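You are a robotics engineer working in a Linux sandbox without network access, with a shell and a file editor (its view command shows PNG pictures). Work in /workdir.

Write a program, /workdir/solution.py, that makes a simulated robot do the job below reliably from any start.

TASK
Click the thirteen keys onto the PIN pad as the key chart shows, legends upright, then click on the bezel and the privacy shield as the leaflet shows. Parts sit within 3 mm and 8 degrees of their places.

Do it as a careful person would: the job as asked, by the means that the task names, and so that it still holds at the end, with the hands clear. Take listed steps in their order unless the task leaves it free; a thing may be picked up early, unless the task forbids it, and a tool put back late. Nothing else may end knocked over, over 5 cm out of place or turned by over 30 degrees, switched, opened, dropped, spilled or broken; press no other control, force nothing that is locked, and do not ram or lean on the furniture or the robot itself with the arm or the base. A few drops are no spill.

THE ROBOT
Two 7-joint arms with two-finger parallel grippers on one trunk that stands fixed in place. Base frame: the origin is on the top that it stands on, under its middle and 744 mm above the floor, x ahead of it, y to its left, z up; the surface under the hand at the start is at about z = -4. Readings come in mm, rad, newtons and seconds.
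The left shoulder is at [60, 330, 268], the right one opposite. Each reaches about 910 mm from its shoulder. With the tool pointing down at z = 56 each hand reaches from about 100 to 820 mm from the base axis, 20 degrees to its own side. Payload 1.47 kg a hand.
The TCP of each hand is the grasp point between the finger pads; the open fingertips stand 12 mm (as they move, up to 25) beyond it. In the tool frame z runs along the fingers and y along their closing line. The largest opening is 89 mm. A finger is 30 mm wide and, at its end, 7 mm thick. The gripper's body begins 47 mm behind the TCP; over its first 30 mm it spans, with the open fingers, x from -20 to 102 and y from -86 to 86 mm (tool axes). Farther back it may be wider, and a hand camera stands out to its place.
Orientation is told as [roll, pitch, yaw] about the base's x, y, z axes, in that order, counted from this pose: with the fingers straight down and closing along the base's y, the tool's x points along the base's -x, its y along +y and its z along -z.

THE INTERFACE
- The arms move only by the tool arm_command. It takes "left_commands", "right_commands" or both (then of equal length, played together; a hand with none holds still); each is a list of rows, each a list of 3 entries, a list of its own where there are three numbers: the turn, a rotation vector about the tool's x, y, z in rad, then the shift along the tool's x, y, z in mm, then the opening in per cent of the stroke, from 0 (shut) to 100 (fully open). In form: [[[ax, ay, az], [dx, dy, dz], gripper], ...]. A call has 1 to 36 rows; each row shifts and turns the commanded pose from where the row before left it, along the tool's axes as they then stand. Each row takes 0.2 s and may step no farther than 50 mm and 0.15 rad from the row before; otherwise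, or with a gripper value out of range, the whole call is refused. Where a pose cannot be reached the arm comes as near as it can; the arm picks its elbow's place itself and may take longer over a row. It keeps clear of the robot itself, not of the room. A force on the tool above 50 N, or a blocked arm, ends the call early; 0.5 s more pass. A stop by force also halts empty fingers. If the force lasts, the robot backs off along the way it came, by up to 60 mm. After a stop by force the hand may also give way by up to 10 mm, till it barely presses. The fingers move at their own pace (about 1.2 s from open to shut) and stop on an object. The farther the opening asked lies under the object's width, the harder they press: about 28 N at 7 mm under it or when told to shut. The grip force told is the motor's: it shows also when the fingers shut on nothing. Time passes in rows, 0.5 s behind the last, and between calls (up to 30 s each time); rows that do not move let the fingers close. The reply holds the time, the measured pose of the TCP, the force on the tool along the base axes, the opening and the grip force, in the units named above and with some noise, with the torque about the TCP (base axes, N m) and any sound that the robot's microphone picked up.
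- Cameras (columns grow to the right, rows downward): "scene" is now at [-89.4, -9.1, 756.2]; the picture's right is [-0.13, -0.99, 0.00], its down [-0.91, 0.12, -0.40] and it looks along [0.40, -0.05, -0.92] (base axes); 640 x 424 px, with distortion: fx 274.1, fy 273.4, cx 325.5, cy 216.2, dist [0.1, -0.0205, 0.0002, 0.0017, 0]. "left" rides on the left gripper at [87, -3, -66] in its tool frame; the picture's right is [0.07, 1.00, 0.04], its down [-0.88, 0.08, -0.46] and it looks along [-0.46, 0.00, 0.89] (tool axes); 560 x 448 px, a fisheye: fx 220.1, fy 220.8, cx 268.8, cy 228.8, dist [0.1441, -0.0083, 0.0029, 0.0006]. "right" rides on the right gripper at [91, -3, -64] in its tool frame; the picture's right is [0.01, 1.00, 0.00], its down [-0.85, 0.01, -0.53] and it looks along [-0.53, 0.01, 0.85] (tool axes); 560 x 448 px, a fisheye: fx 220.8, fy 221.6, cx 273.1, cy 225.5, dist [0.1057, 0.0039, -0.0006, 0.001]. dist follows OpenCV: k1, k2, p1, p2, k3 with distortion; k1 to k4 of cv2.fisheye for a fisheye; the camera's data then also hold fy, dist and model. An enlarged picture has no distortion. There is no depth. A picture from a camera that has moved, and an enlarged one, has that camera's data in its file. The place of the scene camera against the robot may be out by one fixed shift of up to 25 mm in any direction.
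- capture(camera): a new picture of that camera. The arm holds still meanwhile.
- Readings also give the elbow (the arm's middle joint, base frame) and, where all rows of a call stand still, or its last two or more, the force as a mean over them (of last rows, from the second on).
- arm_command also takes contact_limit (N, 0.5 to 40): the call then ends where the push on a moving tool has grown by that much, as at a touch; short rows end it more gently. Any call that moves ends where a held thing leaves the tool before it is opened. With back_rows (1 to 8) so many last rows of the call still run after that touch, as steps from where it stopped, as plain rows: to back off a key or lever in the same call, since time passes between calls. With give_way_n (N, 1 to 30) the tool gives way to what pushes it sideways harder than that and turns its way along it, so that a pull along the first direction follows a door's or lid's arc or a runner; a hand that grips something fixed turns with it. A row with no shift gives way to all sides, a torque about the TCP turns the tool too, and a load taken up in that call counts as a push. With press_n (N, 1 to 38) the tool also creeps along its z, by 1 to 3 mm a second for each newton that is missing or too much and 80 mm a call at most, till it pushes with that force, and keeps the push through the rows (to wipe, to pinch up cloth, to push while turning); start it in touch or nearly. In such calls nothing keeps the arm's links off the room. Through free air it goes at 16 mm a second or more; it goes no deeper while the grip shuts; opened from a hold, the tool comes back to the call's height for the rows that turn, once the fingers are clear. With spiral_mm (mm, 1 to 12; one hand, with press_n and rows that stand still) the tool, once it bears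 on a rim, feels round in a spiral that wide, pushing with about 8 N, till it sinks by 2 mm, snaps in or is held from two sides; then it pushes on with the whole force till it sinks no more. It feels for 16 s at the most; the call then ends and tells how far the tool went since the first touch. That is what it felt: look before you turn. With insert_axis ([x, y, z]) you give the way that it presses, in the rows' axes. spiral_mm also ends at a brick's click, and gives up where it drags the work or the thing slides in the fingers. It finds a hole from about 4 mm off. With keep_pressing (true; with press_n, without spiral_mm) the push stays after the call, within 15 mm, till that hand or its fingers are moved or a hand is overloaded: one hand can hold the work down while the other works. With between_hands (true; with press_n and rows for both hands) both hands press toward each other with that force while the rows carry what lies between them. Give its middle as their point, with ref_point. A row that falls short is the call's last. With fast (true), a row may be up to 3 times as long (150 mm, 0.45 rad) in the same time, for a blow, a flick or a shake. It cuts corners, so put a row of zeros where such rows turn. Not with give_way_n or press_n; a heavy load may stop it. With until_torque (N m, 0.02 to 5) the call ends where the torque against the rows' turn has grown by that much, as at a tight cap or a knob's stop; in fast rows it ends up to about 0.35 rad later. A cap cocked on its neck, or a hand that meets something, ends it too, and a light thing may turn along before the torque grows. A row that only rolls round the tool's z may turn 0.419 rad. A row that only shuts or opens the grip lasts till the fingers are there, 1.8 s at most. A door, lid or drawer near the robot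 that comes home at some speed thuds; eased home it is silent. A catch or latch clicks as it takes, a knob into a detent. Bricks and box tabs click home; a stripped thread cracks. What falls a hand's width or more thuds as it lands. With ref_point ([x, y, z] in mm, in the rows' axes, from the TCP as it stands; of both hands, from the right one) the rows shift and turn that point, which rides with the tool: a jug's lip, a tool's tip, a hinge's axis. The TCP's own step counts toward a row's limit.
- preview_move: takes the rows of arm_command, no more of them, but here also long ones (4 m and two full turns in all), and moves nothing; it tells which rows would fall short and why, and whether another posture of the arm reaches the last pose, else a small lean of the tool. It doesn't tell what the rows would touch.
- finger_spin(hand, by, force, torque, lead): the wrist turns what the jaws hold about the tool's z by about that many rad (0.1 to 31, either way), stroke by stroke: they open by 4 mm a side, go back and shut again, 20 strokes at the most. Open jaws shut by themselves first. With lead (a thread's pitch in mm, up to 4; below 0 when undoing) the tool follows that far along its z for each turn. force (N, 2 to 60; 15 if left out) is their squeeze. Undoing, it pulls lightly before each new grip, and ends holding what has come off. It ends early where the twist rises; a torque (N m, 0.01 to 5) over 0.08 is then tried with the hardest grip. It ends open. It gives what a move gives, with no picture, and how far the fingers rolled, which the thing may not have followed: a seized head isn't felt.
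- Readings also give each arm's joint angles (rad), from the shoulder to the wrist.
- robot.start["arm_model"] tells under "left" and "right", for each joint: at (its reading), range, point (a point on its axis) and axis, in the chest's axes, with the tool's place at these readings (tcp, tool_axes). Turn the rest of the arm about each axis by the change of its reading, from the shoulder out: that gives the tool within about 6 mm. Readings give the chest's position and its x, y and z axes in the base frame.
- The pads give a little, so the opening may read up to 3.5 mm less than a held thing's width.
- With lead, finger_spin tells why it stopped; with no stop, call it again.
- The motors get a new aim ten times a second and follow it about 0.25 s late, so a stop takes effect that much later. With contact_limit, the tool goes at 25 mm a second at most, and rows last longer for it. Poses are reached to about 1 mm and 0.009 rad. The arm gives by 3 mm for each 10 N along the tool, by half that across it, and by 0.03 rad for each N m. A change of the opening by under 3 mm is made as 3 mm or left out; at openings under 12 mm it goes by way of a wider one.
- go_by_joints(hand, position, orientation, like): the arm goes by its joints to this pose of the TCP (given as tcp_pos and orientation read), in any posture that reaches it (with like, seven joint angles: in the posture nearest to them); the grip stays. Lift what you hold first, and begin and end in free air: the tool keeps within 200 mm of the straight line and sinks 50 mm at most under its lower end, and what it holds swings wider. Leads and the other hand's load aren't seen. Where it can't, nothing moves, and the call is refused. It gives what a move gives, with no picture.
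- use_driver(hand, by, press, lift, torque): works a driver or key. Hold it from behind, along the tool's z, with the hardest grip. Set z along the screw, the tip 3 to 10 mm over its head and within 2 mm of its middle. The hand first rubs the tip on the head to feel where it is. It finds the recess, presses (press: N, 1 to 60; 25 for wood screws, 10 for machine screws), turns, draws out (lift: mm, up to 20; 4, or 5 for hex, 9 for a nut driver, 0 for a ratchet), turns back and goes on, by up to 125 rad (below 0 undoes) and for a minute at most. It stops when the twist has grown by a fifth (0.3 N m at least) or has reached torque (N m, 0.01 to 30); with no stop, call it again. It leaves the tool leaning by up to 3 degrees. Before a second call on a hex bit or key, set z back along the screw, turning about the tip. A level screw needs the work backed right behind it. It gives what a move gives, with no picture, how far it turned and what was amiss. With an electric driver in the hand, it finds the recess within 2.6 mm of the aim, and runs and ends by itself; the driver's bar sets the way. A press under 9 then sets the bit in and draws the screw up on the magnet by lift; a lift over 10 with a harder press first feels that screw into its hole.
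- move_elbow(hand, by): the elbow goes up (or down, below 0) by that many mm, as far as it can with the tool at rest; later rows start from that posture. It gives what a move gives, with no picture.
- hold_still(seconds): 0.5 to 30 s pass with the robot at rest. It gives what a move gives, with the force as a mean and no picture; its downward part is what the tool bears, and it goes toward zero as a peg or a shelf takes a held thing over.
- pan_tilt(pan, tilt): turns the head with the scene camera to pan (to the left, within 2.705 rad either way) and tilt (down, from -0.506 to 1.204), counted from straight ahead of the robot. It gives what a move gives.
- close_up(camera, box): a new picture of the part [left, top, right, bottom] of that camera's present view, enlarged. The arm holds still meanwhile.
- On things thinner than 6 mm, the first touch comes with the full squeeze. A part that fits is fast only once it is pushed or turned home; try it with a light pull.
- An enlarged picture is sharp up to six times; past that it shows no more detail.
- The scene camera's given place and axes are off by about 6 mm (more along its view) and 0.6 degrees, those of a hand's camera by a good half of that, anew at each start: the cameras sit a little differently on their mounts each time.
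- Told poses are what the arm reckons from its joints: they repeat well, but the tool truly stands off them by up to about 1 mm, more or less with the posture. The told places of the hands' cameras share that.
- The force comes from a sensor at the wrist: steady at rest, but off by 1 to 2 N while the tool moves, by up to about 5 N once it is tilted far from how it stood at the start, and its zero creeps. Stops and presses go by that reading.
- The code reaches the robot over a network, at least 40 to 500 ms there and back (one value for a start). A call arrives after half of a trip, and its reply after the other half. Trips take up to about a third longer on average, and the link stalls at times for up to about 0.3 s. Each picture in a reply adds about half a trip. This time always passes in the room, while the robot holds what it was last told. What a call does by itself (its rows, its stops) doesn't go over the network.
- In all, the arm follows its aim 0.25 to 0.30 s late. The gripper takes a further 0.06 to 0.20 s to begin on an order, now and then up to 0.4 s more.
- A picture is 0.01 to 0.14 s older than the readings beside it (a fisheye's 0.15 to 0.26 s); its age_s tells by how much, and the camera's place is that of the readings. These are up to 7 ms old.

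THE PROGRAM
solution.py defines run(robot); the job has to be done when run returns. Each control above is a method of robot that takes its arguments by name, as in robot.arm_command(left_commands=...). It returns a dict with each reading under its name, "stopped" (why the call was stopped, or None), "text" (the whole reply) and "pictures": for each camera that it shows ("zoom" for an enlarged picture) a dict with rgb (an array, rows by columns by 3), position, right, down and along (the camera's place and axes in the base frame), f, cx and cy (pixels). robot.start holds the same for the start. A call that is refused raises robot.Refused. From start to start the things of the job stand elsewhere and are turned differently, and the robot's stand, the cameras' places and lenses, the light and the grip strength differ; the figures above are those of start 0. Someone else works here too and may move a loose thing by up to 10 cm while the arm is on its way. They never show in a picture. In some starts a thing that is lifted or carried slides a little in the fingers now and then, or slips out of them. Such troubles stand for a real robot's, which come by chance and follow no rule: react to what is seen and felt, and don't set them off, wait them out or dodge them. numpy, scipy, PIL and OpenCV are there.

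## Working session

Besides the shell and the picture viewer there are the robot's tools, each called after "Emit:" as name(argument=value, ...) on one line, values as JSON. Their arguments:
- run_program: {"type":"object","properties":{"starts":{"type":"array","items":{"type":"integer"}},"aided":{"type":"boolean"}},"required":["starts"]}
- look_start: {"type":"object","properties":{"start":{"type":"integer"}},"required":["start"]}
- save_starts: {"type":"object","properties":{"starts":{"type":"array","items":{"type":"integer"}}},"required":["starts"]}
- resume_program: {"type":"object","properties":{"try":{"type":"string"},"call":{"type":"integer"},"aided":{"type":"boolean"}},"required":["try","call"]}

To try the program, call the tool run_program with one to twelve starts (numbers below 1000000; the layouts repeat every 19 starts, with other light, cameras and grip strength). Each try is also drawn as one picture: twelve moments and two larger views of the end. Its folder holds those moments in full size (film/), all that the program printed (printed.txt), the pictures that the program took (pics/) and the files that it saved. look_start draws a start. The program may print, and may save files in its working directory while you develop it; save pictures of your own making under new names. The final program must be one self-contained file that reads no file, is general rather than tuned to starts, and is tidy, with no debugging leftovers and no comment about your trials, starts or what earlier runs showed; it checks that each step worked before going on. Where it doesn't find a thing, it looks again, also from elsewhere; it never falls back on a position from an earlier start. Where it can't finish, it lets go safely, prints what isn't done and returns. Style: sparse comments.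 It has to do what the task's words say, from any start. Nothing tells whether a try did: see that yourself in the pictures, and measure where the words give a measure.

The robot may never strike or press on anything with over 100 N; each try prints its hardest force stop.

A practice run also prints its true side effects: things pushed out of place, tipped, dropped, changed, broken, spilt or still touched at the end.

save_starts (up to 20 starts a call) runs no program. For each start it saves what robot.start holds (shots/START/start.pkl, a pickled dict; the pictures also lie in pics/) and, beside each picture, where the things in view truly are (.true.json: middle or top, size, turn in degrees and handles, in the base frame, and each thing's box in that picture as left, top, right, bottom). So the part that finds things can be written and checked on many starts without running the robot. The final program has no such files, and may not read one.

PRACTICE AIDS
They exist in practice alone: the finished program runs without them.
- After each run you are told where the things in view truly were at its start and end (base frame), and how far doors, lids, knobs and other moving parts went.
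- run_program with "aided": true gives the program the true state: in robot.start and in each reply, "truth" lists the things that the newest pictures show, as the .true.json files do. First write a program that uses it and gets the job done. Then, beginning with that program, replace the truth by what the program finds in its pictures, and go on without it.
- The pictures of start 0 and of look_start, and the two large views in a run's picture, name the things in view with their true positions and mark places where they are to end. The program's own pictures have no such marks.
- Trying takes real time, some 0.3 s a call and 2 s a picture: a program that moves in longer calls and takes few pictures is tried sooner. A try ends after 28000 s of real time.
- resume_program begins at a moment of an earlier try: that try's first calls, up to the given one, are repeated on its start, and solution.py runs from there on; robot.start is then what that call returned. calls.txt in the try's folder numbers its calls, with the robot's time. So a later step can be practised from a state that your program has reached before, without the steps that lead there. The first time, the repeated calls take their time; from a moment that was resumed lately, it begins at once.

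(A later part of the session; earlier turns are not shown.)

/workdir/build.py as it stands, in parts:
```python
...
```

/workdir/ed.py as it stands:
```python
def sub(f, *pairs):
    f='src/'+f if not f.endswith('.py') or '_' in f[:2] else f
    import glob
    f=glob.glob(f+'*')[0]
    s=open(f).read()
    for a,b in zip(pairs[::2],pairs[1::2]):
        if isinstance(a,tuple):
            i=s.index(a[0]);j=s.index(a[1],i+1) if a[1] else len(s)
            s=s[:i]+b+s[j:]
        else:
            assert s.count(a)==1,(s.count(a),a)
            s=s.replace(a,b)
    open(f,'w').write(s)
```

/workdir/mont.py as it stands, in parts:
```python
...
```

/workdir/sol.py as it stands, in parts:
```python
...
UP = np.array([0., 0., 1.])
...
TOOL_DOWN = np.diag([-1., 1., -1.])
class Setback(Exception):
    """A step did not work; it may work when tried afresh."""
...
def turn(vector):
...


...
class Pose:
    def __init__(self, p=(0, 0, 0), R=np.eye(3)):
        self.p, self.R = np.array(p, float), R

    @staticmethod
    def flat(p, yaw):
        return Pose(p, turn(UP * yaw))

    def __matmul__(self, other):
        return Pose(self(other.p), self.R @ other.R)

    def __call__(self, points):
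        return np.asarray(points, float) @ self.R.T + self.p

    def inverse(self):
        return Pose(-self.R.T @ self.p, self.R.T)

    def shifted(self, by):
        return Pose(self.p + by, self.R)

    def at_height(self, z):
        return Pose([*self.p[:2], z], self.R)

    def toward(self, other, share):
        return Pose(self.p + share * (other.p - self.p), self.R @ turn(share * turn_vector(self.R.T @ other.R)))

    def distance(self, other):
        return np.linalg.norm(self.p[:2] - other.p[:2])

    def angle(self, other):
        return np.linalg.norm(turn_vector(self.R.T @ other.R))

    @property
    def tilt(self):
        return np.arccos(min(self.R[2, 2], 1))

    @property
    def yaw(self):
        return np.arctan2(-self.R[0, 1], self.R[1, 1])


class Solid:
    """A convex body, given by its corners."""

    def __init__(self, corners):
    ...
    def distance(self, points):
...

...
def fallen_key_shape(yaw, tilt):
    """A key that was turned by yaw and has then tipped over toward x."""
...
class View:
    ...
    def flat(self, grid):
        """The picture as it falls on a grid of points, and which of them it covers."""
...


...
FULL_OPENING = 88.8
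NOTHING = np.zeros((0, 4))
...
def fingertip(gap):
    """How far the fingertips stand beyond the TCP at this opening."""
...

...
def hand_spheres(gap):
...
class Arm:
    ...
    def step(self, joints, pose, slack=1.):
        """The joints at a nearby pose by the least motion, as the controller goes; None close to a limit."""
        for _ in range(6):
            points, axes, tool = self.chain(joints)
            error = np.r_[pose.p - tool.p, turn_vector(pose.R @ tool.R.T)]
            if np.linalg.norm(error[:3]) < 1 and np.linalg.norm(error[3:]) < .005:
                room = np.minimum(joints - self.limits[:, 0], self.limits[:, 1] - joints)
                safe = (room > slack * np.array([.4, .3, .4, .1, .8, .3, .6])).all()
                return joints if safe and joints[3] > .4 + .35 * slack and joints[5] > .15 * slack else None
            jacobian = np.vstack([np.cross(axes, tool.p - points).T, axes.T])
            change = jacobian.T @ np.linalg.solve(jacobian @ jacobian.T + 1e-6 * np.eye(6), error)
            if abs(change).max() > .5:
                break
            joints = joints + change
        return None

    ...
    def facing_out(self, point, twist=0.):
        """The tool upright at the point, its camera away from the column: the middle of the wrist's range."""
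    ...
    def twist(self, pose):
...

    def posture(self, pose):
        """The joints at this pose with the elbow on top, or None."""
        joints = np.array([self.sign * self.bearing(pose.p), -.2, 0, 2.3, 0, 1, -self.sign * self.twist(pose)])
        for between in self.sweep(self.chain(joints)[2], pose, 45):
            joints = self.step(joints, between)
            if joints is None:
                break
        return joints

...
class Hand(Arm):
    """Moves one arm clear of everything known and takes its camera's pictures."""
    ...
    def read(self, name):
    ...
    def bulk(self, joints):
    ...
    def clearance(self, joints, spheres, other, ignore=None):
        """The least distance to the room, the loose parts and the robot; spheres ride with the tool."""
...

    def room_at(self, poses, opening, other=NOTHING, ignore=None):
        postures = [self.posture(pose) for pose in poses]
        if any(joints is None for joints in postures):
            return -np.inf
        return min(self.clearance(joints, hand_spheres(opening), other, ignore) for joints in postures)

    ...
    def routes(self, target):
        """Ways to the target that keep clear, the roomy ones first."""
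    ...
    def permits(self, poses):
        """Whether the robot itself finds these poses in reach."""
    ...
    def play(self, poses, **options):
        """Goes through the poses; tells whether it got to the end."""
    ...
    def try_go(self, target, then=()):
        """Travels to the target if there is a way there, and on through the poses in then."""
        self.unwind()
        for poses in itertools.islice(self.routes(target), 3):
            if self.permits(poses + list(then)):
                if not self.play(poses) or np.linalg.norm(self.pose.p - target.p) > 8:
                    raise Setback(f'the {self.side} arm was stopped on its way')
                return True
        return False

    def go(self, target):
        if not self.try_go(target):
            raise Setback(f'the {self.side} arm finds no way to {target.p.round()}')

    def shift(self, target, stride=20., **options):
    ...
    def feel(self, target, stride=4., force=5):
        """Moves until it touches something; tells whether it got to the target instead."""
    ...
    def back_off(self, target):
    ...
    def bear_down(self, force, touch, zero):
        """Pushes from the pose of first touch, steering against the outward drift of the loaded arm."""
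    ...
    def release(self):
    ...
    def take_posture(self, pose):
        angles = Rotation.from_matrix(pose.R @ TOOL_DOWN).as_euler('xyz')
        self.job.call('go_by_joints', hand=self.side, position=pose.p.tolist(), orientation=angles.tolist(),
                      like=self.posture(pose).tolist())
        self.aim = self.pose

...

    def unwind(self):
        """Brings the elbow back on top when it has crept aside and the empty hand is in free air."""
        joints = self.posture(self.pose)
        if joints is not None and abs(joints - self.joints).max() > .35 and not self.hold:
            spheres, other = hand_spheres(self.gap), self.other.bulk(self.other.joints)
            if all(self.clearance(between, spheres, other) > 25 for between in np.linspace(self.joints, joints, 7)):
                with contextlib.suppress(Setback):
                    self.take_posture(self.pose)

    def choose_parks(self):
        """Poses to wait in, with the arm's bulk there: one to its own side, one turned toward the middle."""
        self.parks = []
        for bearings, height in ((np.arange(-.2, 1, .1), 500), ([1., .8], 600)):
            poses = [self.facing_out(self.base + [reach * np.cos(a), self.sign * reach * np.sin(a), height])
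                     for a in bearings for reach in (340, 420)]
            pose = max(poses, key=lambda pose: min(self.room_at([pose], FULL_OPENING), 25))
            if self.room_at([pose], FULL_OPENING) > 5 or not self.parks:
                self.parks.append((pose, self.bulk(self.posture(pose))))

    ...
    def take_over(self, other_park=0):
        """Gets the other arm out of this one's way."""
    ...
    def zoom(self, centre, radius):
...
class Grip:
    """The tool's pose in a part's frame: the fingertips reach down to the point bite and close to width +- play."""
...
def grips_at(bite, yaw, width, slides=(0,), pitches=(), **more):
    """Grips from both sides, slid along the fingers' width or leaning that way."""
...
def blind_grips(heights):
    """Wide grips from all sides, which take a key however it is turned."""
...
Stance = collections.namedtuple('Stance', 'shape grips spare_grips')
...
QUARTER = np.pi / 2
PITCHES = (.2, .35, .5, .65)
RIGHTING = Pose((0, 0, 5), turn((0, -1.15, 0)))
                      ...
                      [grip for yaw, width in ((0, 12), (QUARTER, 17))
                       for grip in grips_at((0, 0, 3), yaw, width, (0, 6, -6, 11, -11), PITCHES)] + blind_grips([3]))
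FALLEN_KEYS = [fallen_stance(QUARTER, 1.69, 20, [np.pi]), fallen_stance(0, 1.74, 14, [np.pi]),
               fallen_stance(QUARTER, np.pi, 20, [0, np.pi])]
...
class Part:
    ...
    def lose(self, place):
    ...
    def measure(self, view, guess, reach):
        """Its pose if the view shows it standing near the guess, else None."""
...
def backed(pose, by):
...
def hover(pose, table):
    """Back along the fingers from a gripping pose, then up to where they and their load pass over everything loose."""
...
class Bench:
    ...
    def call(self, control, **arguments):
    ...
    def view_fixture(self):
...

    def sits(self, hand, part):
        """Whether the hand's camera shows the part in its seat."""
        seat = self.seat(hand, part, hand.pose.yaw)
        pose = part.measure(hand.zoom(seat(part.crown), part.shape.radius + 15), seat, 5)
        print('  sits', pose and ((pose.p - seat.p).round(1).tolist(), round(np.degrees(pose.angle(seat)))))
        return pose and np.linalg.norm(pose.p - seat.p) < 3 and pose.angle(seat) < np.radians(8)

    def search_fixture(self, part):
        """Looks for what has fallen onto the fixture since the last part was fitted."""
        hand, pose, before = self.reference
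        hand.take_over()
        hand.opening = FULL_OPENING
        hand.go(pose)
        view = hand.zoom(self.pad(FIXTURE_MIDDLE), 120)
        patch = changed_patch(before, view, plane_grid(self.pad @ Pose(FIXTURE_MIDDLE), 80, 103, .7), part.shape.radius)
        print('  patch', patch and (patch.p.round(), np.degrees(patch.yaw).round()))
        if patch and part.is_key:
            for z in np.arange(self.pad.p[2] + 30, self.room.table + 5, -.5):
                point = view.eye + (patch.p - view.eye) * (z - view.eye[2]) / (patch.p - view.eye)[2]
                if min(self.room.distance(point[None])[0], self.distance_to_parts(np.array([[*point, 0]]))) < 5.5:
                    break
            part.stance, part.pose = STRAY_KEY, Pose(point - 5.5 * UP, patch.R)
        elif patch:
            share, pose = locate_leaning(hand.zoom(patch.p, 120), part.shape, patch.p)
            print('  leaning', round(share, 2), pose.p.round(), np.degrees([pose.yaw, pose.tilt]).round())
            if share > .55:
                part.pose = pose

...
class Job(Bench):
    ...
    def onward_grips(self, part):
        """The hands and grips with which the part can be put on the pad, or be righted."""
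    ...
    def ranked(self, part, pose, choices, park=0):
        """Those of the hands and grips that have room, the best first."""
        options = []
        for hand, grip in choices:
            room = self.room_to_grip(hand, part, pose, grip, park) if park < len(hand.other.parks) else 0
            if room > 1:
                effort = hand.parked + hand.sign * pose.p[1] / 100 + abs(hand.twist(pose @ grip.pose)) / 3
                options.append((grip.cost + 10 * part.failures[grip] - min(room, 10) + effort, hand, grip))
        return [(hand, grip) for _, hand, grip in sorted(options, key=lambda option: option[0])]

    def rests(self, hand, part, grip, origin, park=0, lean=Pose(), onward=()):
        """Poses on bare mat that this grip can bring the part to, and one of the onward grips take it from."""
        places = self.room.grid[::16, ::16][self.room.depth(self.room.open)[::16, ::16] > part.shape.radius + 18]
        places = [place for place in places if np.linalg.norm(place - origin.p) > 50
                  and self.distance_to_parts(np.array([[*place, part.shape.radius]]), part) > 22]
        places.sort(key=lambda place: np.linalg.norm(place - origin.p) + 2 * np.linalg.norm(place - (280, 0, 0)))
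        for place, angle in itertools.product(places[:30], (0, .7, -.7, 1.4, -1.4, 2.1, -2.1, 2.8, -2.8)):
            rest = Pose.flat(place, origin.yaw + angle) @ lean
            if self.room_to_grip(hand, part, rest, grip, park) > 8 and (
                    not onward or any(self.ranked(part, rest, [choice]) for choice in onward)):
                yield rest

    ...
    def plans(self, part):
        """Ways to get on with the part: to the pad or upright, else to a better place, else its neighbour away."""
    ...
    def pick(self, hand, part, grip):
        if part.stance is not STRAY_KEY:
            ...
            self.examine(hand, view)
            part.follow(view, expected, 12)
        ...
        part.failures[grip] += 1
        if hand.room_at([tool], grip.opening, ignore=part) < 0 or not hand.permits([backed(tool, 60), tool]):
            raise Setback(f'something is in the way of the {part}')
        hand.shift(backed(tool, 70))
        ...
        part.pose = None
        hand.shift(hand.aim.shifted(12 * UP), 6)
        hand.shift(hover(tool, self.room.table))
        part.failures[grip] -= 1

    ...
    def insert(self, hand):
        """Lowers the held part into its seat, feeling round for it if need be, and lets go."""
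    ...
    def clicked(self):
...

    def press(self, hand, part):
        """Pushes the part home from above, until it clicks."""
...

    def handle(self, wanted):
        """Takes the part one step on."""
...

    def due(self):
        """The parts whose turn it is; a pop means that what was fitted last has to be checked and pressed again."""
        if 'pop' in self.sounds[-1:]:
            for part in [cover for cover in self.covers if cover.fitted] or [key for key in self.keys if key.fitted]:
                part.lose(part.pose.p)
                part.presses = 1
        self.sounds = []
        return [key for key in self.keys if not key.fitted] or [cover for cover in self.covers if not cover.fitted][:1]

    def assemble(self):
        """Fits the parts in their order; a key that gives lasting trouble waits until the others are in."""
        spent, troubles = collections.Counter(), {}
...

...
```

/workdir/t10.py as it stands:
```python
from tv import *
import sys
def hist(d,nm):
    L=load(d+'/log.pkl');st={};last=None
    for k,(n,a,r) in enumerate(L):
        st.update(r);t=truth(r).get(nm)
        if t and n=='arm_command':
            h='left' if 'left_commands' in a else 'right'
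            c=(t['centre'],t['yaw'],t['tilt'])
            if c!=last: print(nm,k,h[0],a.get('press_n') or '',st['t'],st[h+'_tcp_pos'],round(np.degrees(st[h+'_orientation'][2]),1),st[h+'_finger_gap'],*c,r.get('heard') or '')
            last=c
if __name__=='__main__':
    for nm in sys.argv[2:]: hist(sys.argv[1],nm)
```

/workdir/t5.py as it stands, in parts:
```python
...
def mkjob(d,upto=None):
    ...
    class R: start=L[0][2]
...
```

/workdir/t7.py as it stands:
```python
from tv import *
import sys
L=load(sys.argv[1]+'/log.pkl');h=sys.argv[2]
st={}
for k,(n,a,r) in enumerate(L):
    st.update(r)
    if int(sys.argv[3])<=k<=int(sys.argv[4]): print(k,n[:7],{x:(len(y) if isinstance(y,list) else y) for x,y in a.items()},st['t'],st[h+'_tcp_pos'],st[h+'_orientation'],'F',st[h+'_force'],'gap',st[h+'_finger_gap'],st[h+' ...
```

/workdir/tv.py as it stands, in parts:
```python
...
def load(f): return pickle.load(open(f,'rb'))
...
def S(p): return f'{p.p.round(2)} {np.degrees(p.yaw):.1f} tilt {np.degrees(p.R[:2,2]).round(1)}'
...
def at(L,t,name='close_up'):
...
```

```bash
cd /workdir && sed -n '67,76p' runs/013_start1/out.txt | cut -c1-150; python3 t10.py runs/013_start1 5 | head -8; python3 - <<'E'
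import sys
sys.path.insert(0,'/workdir')
from tv import *
L=load('/workdir/runs/013_start1/log.pkl')
k=at(L,563,'arm_command');print(k)
import os
os.system(f'cd /workdir; python3 t7.py runs/013_start1 right {k} {k+6} | cut -c1-230')
E
```

```text
  sits ([0.0, 0.0, -0.0], 0)
key 5 plan right w 12 cost 0 park 0 [ 261. -123.   -6.] 4  t 546.1
5:0.96  <- examine right [ 262. -123.  109.] 2
  miss [ 0.4  0.7 16.3] 20.5
SETBACK the fingers missed the key 5 570.4
5:0.97 bezel:0.54/0.28 shield:0.73/0.87  <- examine right [ 280. -179.  220.] 7
key 5 plan right w 17 cost 0 park 0 [ 262. -122.   -6.] 4  t 579.9
5:0.97  <- examine right [ 262. -122.  109.] 2
  picked [ 261.3 -121.6   -6. ] gap 16.7 off [0.8 0.2 0.8]
  hold change [-0.9  0.3  0. ] [ 0.  0. -0.]
5 1 r  1.1 [388.9, -46.2, 340.1] -0.1 88.8 [262.0, -122.0, 0.0] -96.0 0 
5 315 r  601.4 [261.7, -121.6, 39.0] 173.9 16.7 [261.0, -122.0, 12.0] -96.0 0 
5 316 r  603.1 [261.0, -121.4, 108.9] 173.9 16.7 [261.0, -122.0, 81.0] -96.0 0 
5 318 r  606.0 [364.3, 74.5, 108.0] -178.3 16.7 [364.0, 74.0, 81.0] -88.0 0 
5 319 r  608.5 [365.5, 74.7, 77.7] -178.4 16.7 [365.0, 74.0, 50.0] -88.0 0 
5 321 r  610.5 [366.1, 74.7, 74.1] -178.4 16.7 [366.0, 74.0, 47.0] -88.0 0 
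5 322 r  612.2 [366.3, 75.0, 66.5] -178.4 16.7 [366.0, 75.0, 39.0] -88.0 0 
5 323 r  615.5 [365.5, 75.2, 62.2] -178.3 16.7 [365.0, 75.0, 35.0] -88.0 0 
290 arm_com {'right_commands': 12, 'contact_limit': 5} 565.4 [261.6, -122.2, 50.4] [-0.002, 0.005, -1.674] F [0.1, -0.1, 0.0] gap 20.5 0.0  
291 close_u {'camera': 'right', 'box': 4} 565.4 [261.6, -122.2, 50.4] [-0.002, 0.005, -1.674] F [0.1, -0.1, 0.0] gap 20.5 0.0  
292 arm_com {'right_commands': 1, 'contact_limit': 5} 567.2 [261.7, -122.1, 49.7] [-0.002, 0.005, -1.676] F [0.2, 0.0, 0.1] gap 20.5 0.0  
293 arm_com {'right_commands': 10, 'contact_limit': 5} 569.2 [262.2, -121.5, 42.5] [0.002, 0.007, -1.676] F [0.2, 0.1, 0.1] gap 20.5 0.0  stopped in row 5 (right hand): the force on the tool changed
294 arm_com {'right_commands': 1} 570.4 [262.4, -122.4, 42.8] [0.0, -0.002, -1.676] F [0.2, 0.3, 1.0] gap 20.5 0.0  
295 arm_com {'right_commands': 7} 572.8 [262.0, -122.4, 109.3] [0.002, -0.009, -1.675] F [-0.1, -0.2, -0.2] gap 20.5 0.2  
296 preview {'right_commands': 6} 572.8 [262.0, -122.4, 109.3] [0.002, -0.009, -1.675] F [-0.1, -0.2, -0.2] gap 20.5 0.2  
290
```

```bash
cd /workdir && cat > t14.py <<'E'
from tv import *
import sys
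for d in sys.argv[1:]:
    L=load(d+'/log.pkl');st={}
    for k,(n,a,r) in enumerate(L):
        st.update(r)
        if a.get('contact_limit') and r.get('stopped'):
            h='left' if 'left_commands' in a else 'right'
            step=np.linalg.norm(a[h+'_commands'][0][1])
            if step>1.3: print(d[5:],k,h,round(step,1),st[h+'_tcp_pos'],st[h+'_force'],st[h+'_finger_gap'],r['stopped'][:150] if d.endswith('1') and k==293 else r['stopped'][35:90])
E
python3 t14.py runs/012_* runs/013_start{1,2,3,4,7,8,19}
```

```text
013_start1 293 right 2.3 [262.2, -121.5, 42.5] [0.2, 0.1, 0.1] 20.5 stopped in row 5 (right hand): the force on the tool changed by as much as was asked; the commanded pose now lies on the row's line, as far along as t
```

```bash
cd /workdir && cp -r src src_v3 && cat > e1.py <<'E'
from ed import sub
sub('d_', """                safe = (room > slack * np.array([.4, .3, .4, .1, .8, .3, .6])).all()
                return joints if safe and joints[3] > .4 + .35 * slack and joints[5] > .15 * slack else None
""", """                safe = (room > slack * np.array([.4, .3, .4, .1, .8, .3, .5])).all() and joints[3] > .4 + .35 * slack
                leaning = pose.R[2, 2] > -.98
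                return joints if safe and (leaning or joints[5] > .15 * slack) else None
""",
"def posture(self, pose):", "def posture(self, pose, slack=1.):",
"joints = self.step(joints, between)\n", "joints = self.step(joints, between, slack)\n")
sub('e_', """    def room_at(self, poses, opening, other=NOTHING, ignore=None):
        postures = [self.posture(pose) for pose in poses]
""", """    def room_at(self, poses, opening, other=NOTHING, ignore=None, slack=1.):
        postures = [self.posture(pose, slack) for pose in poses]
""",
("        self.unwind()\n        for poses in", "    def go(self"),
"""        for creep in (.35, .03):
            if self.unwind(creep) or creep > .1:
                for poses in itertools.islice(self.routes(target), 3):
                    if self.permits(poses + list(then)):
                        if not self.play(poses) or np.linalg.norm(self.pose.p - target.p) > 8:
                            raise Setback(f'the {self.side} arm was stopped on its way')
                        return True
        return False

""",
"like=self.posture(pose).tolist())", "like=self.posture(pose, 0).tolist())",
("    def unwind(self):", "    def choose_parks"),
'''    def unwind(self, creep):
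        """Brings the elbow back on top if it has crept that far aside and the empty hand is in free air."""
        joints = self.posture(self.pose, .6)
        if joints is None or abs(joints - self.joints).max() < creep or self.hold:
            return False
        spheres, other = hand_spheres(self.gap), self.other.bulk(self.other.joints)
        if all(self.clearance(between, spheres, other) > 25 for between in np.linspace(self.joints, joints, 7)):
            with contextlib.suppress(Setback):
                self.take_posture(self.pose)
                return True
        return False

''')
sub('f_', """for grip in grips_at((0, 0, 3), yaw, width, (0, 6, -6, 11, -11), PITCHES)] + blind_grips([3]))""",
"""for grip in grips_at((0, 0, 3), yaw, width, (0, 6, -6, 11, -11), PITCHES)] + blind_grips([3, 9.2]))""")
sub('g_', ("    def sits(self, hand, part):", "    def search_fixture"),
'''    def sits(self, hand, key):
        """Whether the hand's camera shows the key in its seat, with its legend upright."""
        seat = self.seat(hand, key, hand.pose.yaw)
        pose = key.measure(hand.zoom(seat(key.crown), 27), seat, 5)
        #D print('  sits', pose and ((pose.p - seat.p).round(1).tolist(), round(np.degrees(pose.angle(seat)))))
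        return pose and pose.distance(seat) < 3 and pose.angle(seat) < np.radians(8)

''')
sub('h_', """        if hand.room_at([tool], grip.opening, ignore=part) < 0 or not hand.permits([backed(tool, 60), tool]):
""", """        if hand.room_at([tool], grip.opening, ignore=part, slack=.6) < -1 or not hand.permits([backed(tool, 60), tool]):
""",
"""                effort = hand.parked + hand.sign * pose.p[1] / 100 + abs(hand.twist(pose @ grip.pose)) / 3
""", """                twist = abs(hand.twist(pose @ grip.pose))
                effort = hand.parked + hand.sign * pose.p[1] / 100 + twist / 3 + 8 * (twist > 2.4)
""",
"""        hand.shift(hand.aim.shifted(12 * UP), 6)
        hand.shift(hover(tool, self.room.table))
""", """        if not any(hand.feel(tool.shifted(z * UP), 2, 8) for z in (14, 14)):
            hand.release()
            raise Setback(f'the {part} is stuck')
        hand.shift(hover(tool, self.room.table))
""",
("    def press(self, hand, part):", "    def handle(self"),
'''    @staticmethod
    def feel_top(hand, tool):
        """How far above this pose the fingertips first touch."""
        hand.feel(tool.shifted(-3 * UP), .7, 3)
        return hand.pose.p[2] - tool.p[2]

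    def press(self, hand, part):
        """Pushes the part home from above until it clicks, and feels that it has gone down."""
        seat = self.seat(hand, part, hand.pose.yaw)
        tool = Pose(seat(part.crown) + fingertip(part.press_gap) * UP, turn(UP * hand.pose.yaw) @ TOOL_DOWN)
        if part.is_key:
            # The fingers are wider than a key: keep them off the neighbours that are already in.
            tool = tool @ Pose((tool.R[:, 0] @ seat.R @ (3, -5, 0), 0, 0))
        else:
            # Fingertips that lie aslant across the thin walls cannot slip off them.
            tool = tool @ Pose.flat((0, 0, 0), np.copysign(.3, hand.twist(tool)))
        part.presses += 1
        hand.shift(hand.aim.at_height(max(hand.aim.p[2], tool.p[2] + 14)), 6)
        hand.grip(part.press_gap)
        free = hand.feel(tool.shifted(8 * UP))
        zero = hand.read('force')
        if not (free and -2 < self.feel_top(hand, tool) < 3.8):
            #D print('  touch', round(hand.pose.p[2] - tool.p[2], 1))
            part.presses += 1
            raise Setback(f'the {part} is not in its seat')
        touch = hand.pose
        #D print('  proud', round(touch.p[2] - tool.p[2], 1), end=' ')
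        for force in (10, 17, 24, 31, 38):
            hand.bear_down(force, touch, zero)
            if self.clicked():
                break
        #D print('press', force, (hand.pose.p - tool.p).round(1), hand.read('force'), hand.gap, self.sounds, end=' ')
        hand.bear_down(2, touch, zero)
        hand.back_off(hand.pose.at_height(tool.p[2] + 4))
        proud = self.feel_top(hand, tool)
        #D print('after', round(proud, 1))
        hand.back_off(hover(tool, self.room.table))
        if proud > .9 or not (self.clicked() or part.presses > 1):
            raise Setback(f'the {part} does not click home')

    def finish(self, hand, part):
        self.press(hand, part)
        overview = self.view_fixture()
        if part.is_key and not self.sits(overview[0], part):
            raise Setback(f'the {part} does not sit right')
        part.fitted, part.pose, self.reference = True, self.pad @ part.seat, overview

    def return_to_seat(self, part):
        """If a part that was let go over the pad may lie in its seat, brings a hand over it and gives that hand."""
        seat = self.pad @ part.seat
        if part.presses < 3 and part.lost_at is not None and seat.distance(Pose(part.lost_at)) < 40:
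            if not part.is_key or self.sits(self.view_fixture()[0], part):
                for hand, grip in self.ranked(part, seat.shifted(8 * UP), self.onward_grips(part)):
                    hand.take_over()
                    if hand.try_go(hover(seat @ grip.pose, self.room.table)):
                        return hand
        return None

''',
("    def due(self):", "    def assemble"),
'''    def due(self):
        """The parts whose turn it is. After a pop the keys that are in have to be checked and pressed again."""
        if 'pop' in self.sounds and not all(key.fitted for key in self.keys):
            for key in self.keys:
                if key.fitted:
                    key.lose(key.pose.p)
                    key.presses = 1
        self.sounds = []
        return [key for key in self.keys if not key.fitted] or [cover for cover in self.covers if not cover.fitted][:1]

''',
"""        for place, angle in itertools.product(places[:30], (0, .7, -.7, 1.4, -1.4, 2.1, -2.1, 2.8, -2.8)):
            rest = Pose.flat(place, origin.yaw + angle) @ lean
""", """        for place, twist in itertools.product(places[:40], (0, .7, -.7, 1.4, -1.4, 2.1, -2.1)[:1 if lean.tilt else None]):
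            rest = Pose.flat(place, hand.facing_out(place, twist).yaw - grip.pose.yaw) @ lean
""")
E
python3 e1.py && python3 build.py && cat > t13.py <<'E'
from t5 import *
job,L=mkjob('runs/012_start3')
for p in job.parts[:8]: p.pose=None
k=job.keys[7]
for st in FALLEN_KEYS[::2]:
  for yaw in range(0,360,60):
    k.stance=st;k.pose=Pose.flat((214,-139,job.room.table),np.radians(yaw));t=time.time()
    pl=next(job.plans(k));r=next(pl.rests);tool=r@pl.grip.pose
    print(yaw,pl.hand.side,pl.grip.cost,S(r),pl.hand.posture(tool).round(2),pl.hand.posture(hover(tool,job.room.table)).round(2),round(time.time()-t,1))
E
python3 t13.py; python3 t5.py
```

```text
0 right 0.0 [210.  -50.   -6.9] 61.8 tilt [0. 0.] [ 1.08 -0.01 -0.    2.8   0.    0.36 -0.  ] [ 1.08 -0.32 -0.    2.74  0.    0.71 -0.  ] 2.5
60 right 0.0 [210.  -50.   -6.9] 61.8 tilt [0. 0.] [ 1.08 -0.01 -0.    2.8   0.    0.36 -0.  ] [ 1.08 -0.32 -0.    2.74  0.    0.71 -0.  ] 2.4
120 right 0.0 [210.  -50.   -6.9] 61.8 tilt [0. 0.] [ 1.08 -0.01 -0.    2.8   0.    0.36 -0.  ] [ 1.08 -0.32 -0.    2.74  0.    0.71 -0.  ] 1.8
180 right 0.0 [210.  -50.   -6.9] -118.2 tilt [0. 0.] [ 1.08 -0.01 -0.    2.8   0.    0.36 -0.  ] [ 1.08 -0.32 -0.    2.74  0.    0.71 -0.  ] 2.6
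240 right 0.0 [210.  -50.   -6.9] -118.2 tilt [0. 0.] [ 1.08 -0.01 -0.    2.8   0.    0.36 -0.  ] [ 1.08 -0.32 -0.    2.74  0.    0.71 -0.  ] 2.0
300 right 0.0 [210.  -50.   -6.9] -118.2 tilt [0. 0.] [ 1.08 -0.01 -0.    2.8   0.    0.36 -0.  ] [ 1.08 -0.32 -0.    2.74  0.    0.71 -0.  ] 2.5
0 right 0.0 [210.  -50.   -6.9] 61.8 tilt [0. 0.] [ 1.08 -0.01 -0.    2.8   0.    0.36 -0.  ] [ 1.08 -0.32 -0.    2.74  0.    0.71 -0.  ] 4.1
60 right 0.0 [210.  -50.   -6.9] 61.8 tilt [0. 0.] [ 1.08 -0.01 -0.    2.8   0.    0.36 -0.  ] [ 1.08 -0.32 -0.    2.74  0.    0.71 -0.  ] 3.2
120 right 0.0 [210.  -50.   -6.9] 61.8 tilt [0. 0.] [ 1.08 -0.01 -0.    2.8   0.    0.36 -0.  ] [ 1.08 -0.32 -0.    2.74  0.    0.71 -0.  ] 3.5
180 right 0.0 [210.  -50.   -6.9] -118.2 tilt [0. 0.] [ 1.08 -0.01 -0.    2.8   0.    0.36 -0.  ] [ 1.08 -0.32 -0.    2.74  0.    0.71 -0.  ] 4.2
240 right 0.0 [210.  -50.   -6.9] -118.2 tilt [0. 0.] [ 1.08 -0.01 -0.    2.8   0.    0.36 -0.  ] [ 1.08 -0.32 -0.    2.74  0.    0.71 -0.  ] 3.6
300 right 0.0 [210.  -50.   -6.9] -118.2 tilt [0. 0.] [ 1.08 -0.01 -0.    2.8   0.    0.36 -0.  ] [ 1.08 -0.32 -0.    2.74  0.    0.71 -0.  ] 3.4
19 1:r 2:r 3:l 4:r 5:rP 6:l 7:l 8:l 9:r 0:l CANCEL:l CLEAR:r ENTER:l bezel:rc3 shield:l 4
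1 1:r 2:rc13[ 106. -238.]w12->[210. -90.] 3:r 4:l 5:r 6:l 7:r 8:l 9:r 0:lc4[248. 402.]w12->[250. -50.] CANCEL:lc3 CLEAR:r ENTER:r bezel:r shield:r 11
2 1:rc6[456.  46.]w17->[210. -10.] 2:r 3:rc3 4:r 5:r 6:l 7:r 8:r 9:l 0:l CANCEL:rc3 CLEAR:lc3 ENTER:l bezel:l shield:r 8
3 1:l 2:r 3:r 4:r 5:r 6:l 7:l 8:l 9:l 0:r CANCEL:rc3 CLEAR:rc4[448. -18.]w12->[210. -10.] ENTER:l bezel:rP shield:r 7
4 1:r 2:l 3:r 4:rc3 5:r 6:r 7:rc3 8:r 9:r 0:lc3P CANCEL:l CLEAR:r ENTER:l bezel:lc18[119. 211.]w3->[250. 110.] shield:r 6
5 1:rP 2:lP 3:r 4:l 5:l 6:r 7:rc7[ 244. -392.]w12->[290.  30.] 8:l 9:l 0:r CANCEL:r CLEAR:l ENTER:r bezel:l shield:r 8
6 1:rP 2:l 3:l 4:r 5:rP 6:l 7:r 8:l 9:l 0:r CANCEL:rc3 CLEAR:rc3 ENTER:r bezel:l shield:r 4
7 1:lc10[93.  5.]w17->[210. -10.] 2:r 3:rc7P[141. 284.]w12->[290.  70.] 4:r 5:r 6:r 7:rP 8:rP 9:lc6[420.  72.]w17->[290.  70.] 0:rP CANCEL:r CLEAR:r ENTER:l bezel:l shield:rc4[ 284. -394.]w82.6->[ 210. -170.] 20
8 1:rP 2:l 3:l 4:rc3P 5:l 6:l 7:rc3 8:rP 9:rc22[442. -13.]w17->[210. -10.] 0:r CANCEL:l CLEAR:l ENTER:l bezel:r shield:r 8
```

```bash
cd /workdir && cat > t15.py <<'E'
from t5 import *
job,L=mkjob('runs/012_start3')
for p in job.parts: p.pose=None
job.room.solids=[]
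h=job.hands[0];g=FALLEN_KEYS[0].grips[0]
for r in range(450,900,40):
    place=h.base+np.array([r*np.cos(1.2),r*np.sin(1.2),job.room.table])
    rest=Pose.flat(place,h.facing_out(place).yaw-g.pose.yaw)@RIGHTING;tool=rest@g.pose
    print(r,[None if (j:=h.posture(p)) is None else j.round(2) for p in (tool,hover(tool,job.room.table))],h.room_at([tool,hover(tool,job.room.table)],30))
E
python3 t15.py
```

```text
450 [None, None] -inf
490 [None, None] -inf
530 [None, None] -inf
570 [array([ 1.2 ,  0.94, -0.  ,  2.36, -0.  , -1.3 ,  0.  ]), None] -inf
610 [array([ 1.2 ,  0.96, -0.  ,  2.23, -0.  , -1.2 ,  0.  ]), array([ 1.2 ,  0.61, -0.  ,  2.65, -0.  , -1.26,  0.  ])] 7.310101244180565
650 [array([ 1.2 ,  0.99,  0.  ,  2.09, -0.  , -1.09, -0.  ]), array([ 1.2 ,  0.63, -0.  ,  2.52, -0.  , -1.16,  0.  ])] 7.2975200228630115
690 [array([ 1.2 ,  1.03,  0.  ,  1.94, -0.  , -0.98, -0.  ]), array([ 1.2 ,  0.67,  0.  ,  2.39, -0.  , -1.07, -0.  ])] 7.292151435927202
730 [array([ 1.2 ,  1.09,  0.  ,  1.78, -0.  , -0.88, -0.  ]), array([ 1.2 ,  0.72,  0.  ,  2.24,  0.  , -0.97, -0.  ])] 7.29477544900471
770 [array([ 1.2 ,  1.16,  0.  ,  1.59, -0.  , -0.76, -0.  ]), array([ 1.2 ,  0.78,  0.  ,  2.09,  0.  , -0.88, -0.  ])] 7.265662760493278
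810 [array([ 1.2 ,  1.26,  0.  ,  1.37, -0.  , -0.63, -0.  ]), array([ 1.2 ,  0.85,  0.  ,  1.93,  0.  , -0.79, -0.  ])] 7.263874496184108
850 [array([ 1.2 ,  1.39,  0.  ,  1.08, -0.  , -0.48, -0.  ]), array([ 1.2 ,  0.93,  0.  ,  1.75,  0.  , -0.69, -0.  ])] 7.31952624268299
890 [None, array([ 1.2 ,  1.03,  0.  ,  1.54, -0.  , -0.58, -0.  ])] -inf
```

```bash
cd /workdir && cat > t15.py <<'E'
from t5 import *
job,L=mkjob('runs/012_start3')
for p in job.parts: p.pose=None
job.room.solids=[]
h=job.hands[0]
for b in (.6,-.6):
 for r in range(350,800,50):
  place=h.base+np.array([r*np.cos(1.2),r*np.sin(1.2),job.room.table+10]);o=[]
  for tw in (0,.5,.8,1.1,1.4):
    R=turn(UP*(1.2+tw))@turn((0,-b,0))@turn(UP*np.pi)@TOOL_DOWN
    tool=Pose(place-R@(0,0,25),R);j=h.posture(tool)
    o.append('%-28s'%('-' if j is None else str(j[[2,4,5,6]].round(1))+' %.0f'%h.room_at([tool,hover(tool,job.room.table)],30)))
  print(b,r,*o)
E
python3 t15.py
```

```text
0.6 350 -                            -                            -                            [-0.4  1.3  0.7 -2.5] 20     -                           
0.6 400 [-0.  -0.  -0.7  0. ] -inf   -                            -                            [-0.2  1.3  0.7 -2.4] 11     [-0.2  1.   0.8 -2.5] 23    
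0.6 450 [-0.  -0.  -0.6  0. ] 20     -                            [-0.1  1.5  0.5 -2.3] 23     [-0.1  1.2  0.7 -2.4] 23     [-0.1  0.9  0.8 -2.4] 20    
0.6 500 [ 0.   0.  -0.5 -0. ] 42     -                            [ 0.   1.4  0.5 -2.2] 27     [-0.   1.1  0.7 -2.3] 35     [-0.   0.9  0.8 -2.3] 42    
0.6 550 [ 0.   0.  -0.4 -0. ] 42     [ 0.3  1.6  0.2 -2.1] 42     [ 0.1  1.3  0.4 -2.1] 42     [ 0.   1.   0.7 -2.1] 42     [ 0.   0.8  0.9 -2.2] 42    
0.6 600 [ 0.   0.  -0.3 -0. ] 42     [ 0.4  1.2  0.1 -1.8] 42     [ 0.2  1.1  0.4 -1.9] 42     [ 0.1  0.9  0.7 -2. ] 42     [ 0.   0.7  0.9 -2.1] 42    
0.6 650 [ 0.   0.  -0.2 -0. ] 42     [ 0.4  0.9  0.1 -1.5] 42     [ 0.2  0.9  0.4 -1.7] 42     [ 0.1  0.8  0.7 -1.9] 42     [ 0.1  0.7  1.  -2. ] 42    
0.6 700 [ 0.   0.  -0.1 -0. ] 42     [ 0.3  0.7  0.2 -1.3] 42     [ 0.2  0.8  0.5 -1.6] 42     [ 0.1  0.7  0.8 -1.8] 42     [ 0.1  0.6  1.1 -1.9] 42    
0.6 750 [ 0.   0.   0.1 -0. ] 42     [ 0.2  0.5  0.3 -1.1] 42     [ 0.2  0.6  0.6 -1.4] 42     [ 0.1  0.6  0.9 -1.6] 42     -                           
-0.6 350 [-0.   0.   1.2 -0. ] 15     [ 0.1 -0.2  1.2 -0.2] 15     [ 0.1 -0.4  1.1 -0.3] 15     [ 0.1 -0.6  1.  -0.4] 15     [ 0.2 -0.7  0.9 -0.5] -13   
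-0.6 400 [-0.   0.   1.3 -0. ] 15     [ 0.  -0.2  1.3 -0.2] 15     [ 0.1 -0.4  1.2 -0.4] 15     [ 0.1 -0.6  1.1 -0.5] 15     [ 0.1 -0.7  1.  -0.6] 15    
-0.6 450 [-0.   0.   1.4 -0. ] 15     [ 0.  -0.2  1.4 -0.3] 15     [ 0.  -0.4  1.3 -0.4] 15     [ 0.1 -0.5  1.1 -0.5] 15     [ 0.1 -0.7  1.  -0.6] 15    
-0.6 500 [-0.   0.   1.6 -0. ] -inf   [ 0.  -0.2  1.5 -0.3] 15     [ 0.  -0.4  1.4 -0.5] 15     [ 0.  -0.5  1.2 -0.6] 15     [ 0.  -0.7  1.1 -0.7] 15    
-0.6 550 -                            [-0.  -0.2  1.7 -0.3] -inf   [ 0.  -0.3  1.5 -0.5] -inf   [ 0.  -0.5  1.3 -0.7] 15     [ 0.  -0.6  1.1 -0.8] 15    
-0.6 600 -                            -                            -                            [-0.  -0.4  1.4 -0.8] -inf   [-0.  -0.6  1.2 -0.9] 15    
-0.6 650 -                            -                            -                            -                            [-0.  -0.5  1.3 -1. ] -inf  
-0.6 700 -                            -                            -                            -                            -                           
-0.6 750 -                            -                            -                            -                            -                           
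```

```bash
cd /workdir && cat > e1.py <<'E'
from ed import sub
sub('d_', """                safe = (room > slack * np.array([.4, .3, .4, .1, .8, .3, .5])).all() and joints[3] > .4 + .35 * slack
                leaning = pose.R[2, 2] > -.98
                return joints if safe and (leaning or joints[5] > .15 * slack) else None
""", """                safe = (room > slack * np.array([.4, .3, .4, .1, .8, .3, .5])).all()
                return joints if safe and joints[3] > .4 + .35 * slack and joints[5] > .15 * slack else None
""")
sub('f_', "RIGHTING = Pose((0, 0, 5), turn((0, -1.15, 0)))", "RIGHTING = Pose((0, 0, 7), turn((0, -1.25, 0)))",
('    """It is righted from', "\n\nSTANDING_KEY"),
'''    """It is righted by picking it up with the hand leaning one way and setting it down leaning the other way."""
    bite = np.array([0, 0, 3.])
    return Stance(fallen_key_shape(yaw, tilt), [Grip(bite, np.pi, width, pitch=-.6, slide=-3, play=4)],
                  grips_at(bite, 0, width, (0, 8, -8), PITCHES, play=4) + blind_grips([3]))
''',
"def fallen_stance(yaw, tilt, width, sides):", "def fallen_stance(yaw, tilt, width):",
("FALLEN_KEYS = [", "STRAY_KEY ="), "FALLEN_KEYS = [fallen_stance(QUARTER, 1.69, 20), fallen_stance(0, 1.74, 14), fallen_stance(QUARTER, np.pi, 20)]\n")
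sub('h_', "itertools.product(places[:40], (0, .7, -.7, 1.4, -1.4, 2.1, -2.1)[:1 if lean.tilt else None])",
 "itertools.product(places[:80], (1, -1)) if lean.tilt else itertools.product(places[:30], TWISTS)")
sub('f_', "PATIENCE = 8", "TWISTS = (0, .7, -.7, 1.4, -1.4, 2.1, -2.1)\nPATIENCE = 8")
E
python3 e1.py && python3 build.py && python3 t13.py
```

```text
0 right 13.5 [170.   70.    0.1] 131.9 tilt [ 36.3 -40.4] [ 1.28  0.23 -0.24  2.53  1.38  0.68 -2.5 ] [ 1.22 -0.06 -0.37  2.61  0.98  0.78 -2.24] 0.2
60 right 0.0 [210.  -50.   -6.9] 101.9 tilt [0. 0.] [ 1.08 -0.01 -0.    2.8   0.    0.36 -0.7 ] [ 1.08 -0.32 -0.    2.74  0.    0.71 -0.7 ] 1.4
120 right 13.5 [170.   70.    0.1] 131.9 tilt [ 36.3 -40.4] [ 1.28  0.23 -0.24  2.53  1.38  0.68 -2.5 ] [ 1.22 -0.06 -0.37  2.61  0.98  0.78 -2.24] 0.2
180 left 13.5 [ 330.  -130.     0.1] -2.3 tilt [-54.3   2.2] [ 1.24  0.47 -0.    2.15 -1.22  0.64  2.26] [ 1.24  0.25  0.15  2.23 -1.03  0.8   2.13] 0.1
240 right 0.0 [210.  -50.   -6.9] -78.1 tilt [0. 0.] [ 1.08 -0.01 -0.    2.8   0.    0.36 -0.7 ] [ 1.08 -0.32 -0.    2.74  0.    0.71 -0.7 ] 1.4
300 right 13.5 [170.   70.    0.1] 131.9 tilt [ 36.3 -40.4] [ 1.28  0.23 -0.24  2.53  1.38  0.68 -2.5 ] [ 1.22 -0.06 -0.37  2.61  0.98  0.78 -2.24] 0.2
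0 right 13.5 [170.   70.    0.1] 131.9 tilt [ 36.3 -40.4] [ 1.28  0.23 -0.24  2.53  1.38  0.68 -2.5 ] [ 1.22 -0.06 -0.37  2.61  0.98  0.78 -2.24] 0.2
60 right 0.0 [210.  -50.   -6.9] 101.9 tilt [0. 0.] [ 1.08 -0.01 -0.    2.8   0.    0.36 -0.7 ] [ 1.08 -0.32 -0.    2.74  0.    0.71 -0.7 ] 1.4
120 right 13.5 [170.   70.    0.1] 131.9 tilt [ 36.3 -40.4] [ 1.28  0.23 -0.24  2.53  1.38  0.68 -2.5 ] [ 1.22 -0.06 -0.37  2.61  0.98  0.78 -2.24] 0.2
180 left 13.5 [ 330.  -130.     0.1] -2.3 tilt [-54.3   2.2] [ 1.24  0.47 -0.    2.15 -1.22  0.64  2.26] [ 1.24  0.25  0.15  2.23 -1.03  0.8   2.13] 0.1
240 right 0.0 [210.  -50.   -6.9] -78.1 tilt [0. 0.] [ 1.08 -0.01 -0.    2.8   0.    0.36 -0.7 ] [ 1.08 -0.32 -0.    2.74  0.    0.71 -0.7 ] 1.4
300 right 13.5 [170.   70.    0.1] 131.9 tilt [ 36.3 -40.4] [ 1.28  0.23 -0.24  2.53  1.38  0.68 -2.5 ] [ 1.22 -0.06 -0.37  2.61  0.98  0.78 -2.24] 0.2
```

```bash
cd /workdir && cat > e1.py <<'E'
from ed import sub
sub('f_', "RIGHTING = Pose((0, 0, 7), turn((0, -1.25, 0)))\n", "",
"[Grip(bite, np.pi, width, pitch=-.6, slide=-3, play=4)]", "[Grip(bite, side, width, -.6, -3, play=4) for side in sides]",
"def fallen_stance(yaw, tilt, width):", "def fallen_stance(yaw, tilt, width, sides):",
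("FALLEN_KEYS = [", "STRAY_KEY ="), """FALLEN_KEYS = [fallen_stance(QUARTER, 1.69, 20, [np.pi]), fallen_stance(0, 1.74, 14, [np.pi]),
               fallen_stance(QUARTER, np.pi, 20, [0, np.pi])]
""")
sub('h_', "def rests(self, hand, part, grip, origin, park=0, lean=Pose(), onward=()):", "def rests(self, hand, part, grip, origin, park=0, righting=False, onward=()):",
("        for place, twist in itertools.product(places[:80]", "            rest = "),
"""        lean = Pose(7 * UP, turn(1.25 * grip.pose.R[:, 1])) if righting else Pose()
        twists = (1, -1) if righting else (0, .7, -.7, 1.4, -1.4, 2.1, -2.1)
        for place, twist in itertools.islice(itertools.product(places, twists), 240):
""", "lean=RIGHTING)", "righting=True)")
sub('f_', "TWISTS = (0, .7, -.7, 1.4, -1.4, 2.1, -2.1)\n", "")
E
python3 e1.py && python3 build.py && python3 t13.py | cut -c1-70
cat > x_drop.py <<'E'


# ---- practice harness: lets go of carried parts at random moments
_rng = np.random.default_rng(int(abs(hash(0)) % 1000) + 1)
_dropped = collections.Counter()
_command = Hand.command
DROP_KEYS, DROP_COVERS = .6, 1.


def _faulty(self, rows, **options):
    global _rng
    if not _dropped:
        _rng = np.random.default_rng(int(self.job.robot.start['left_tcp_pos'][0] * 10))
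        _dropped['x'] = 1
    hold = self.hold
    if hold and hold.part.name not in _dropped:
        # phase 0: lift, 1: carry, 2: descent over the pad
        _dropped[hold.part.name] = _rng.choice([1, 1, 1, 2, 2, 3]) + 1 if _rng.random() < (DROP_KEYS if hold.part.is_key else DROP_COVERS) else -1
        _dropped[hold.part.name] += 1 if _dropped[hold.part.name] > 0 else 0
    if hold and _dropped[hold.part.name] > 0:
        _dropped[hold.part.name] -= 1
        if _dropped[hold.part.name] == 0:
            k = _rng.integers(len(rows))
            print('  INJECT', hold.part, k, len(rows), self.job.state['t'])
            rows = [r if i < k else [r[0], r[1], min(100., 100 * (hold.grip.width + 8) / FULL_OPENING)] for i, r in enumerate(rows)][:k + 3]
            self.job.call('arm_command', **{f'{self.side}_commands': rows})
            return _command(self, [[[0, 0, 0], [0, 0, 0], 0]])
    return _command(self, rows, **options)


Hand.command = _faulty
E
python3 build.py x_drop.py rec.py
```

```text
0 right 13.5 [170.   70.    0.1] 131.9 tilt [ 36.3 -40.4] [ 1.28  0.23
60 right 0.0 [210.  -50.   -6.9] 101.9 tilt [0. 0.] [ 1.08 -0.01 -0.  
120 right 13.5 [170.   70.    0.1] 131.9 tilt [ 36.3 -40.4] [ 1.28  0.
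180 left 13.5 [ 330.  -130.     0.1] -2.3 tilt [-54.3   2.2] [ 1.24  0
240 right 0.0 [210.  -50.   -6.9] -78.1 tilt [0. 0.] [ 1.08 -0.01 -0. 
300 right 13.5 [170.   70.    0.1] 131.9 tilt [ 36.3 -40.4] [ 1.28  0.
0 right 13.5 [170.   70.    0.1] 131.9 tilt [ 36.3 -40.4] [ 1.28  0.23
60 right 0.0 [210.  -50.   -6.9] 101.9 tilt [0. 0.] [ 1.08 -0.01 -0.  
120 right 13.5 [170.   70.    0.1] 131.9 tilt [ 36.3 -40.4] [ 1.28  0.
180 right 13.5 [170.   70.    0.1] -48.1 tilt [ 36.3 -40.4] [ 1.28  0.
240 right 0.0 [210.  -50.   -6.9] -78.1 tilt [0. 0.] [ 1.08 -0.01 -0. 
300 right 13.5 [170.   70.    0.1] -48.1 tilt [ 36.3 -40.4] [ 1.28  0.
```

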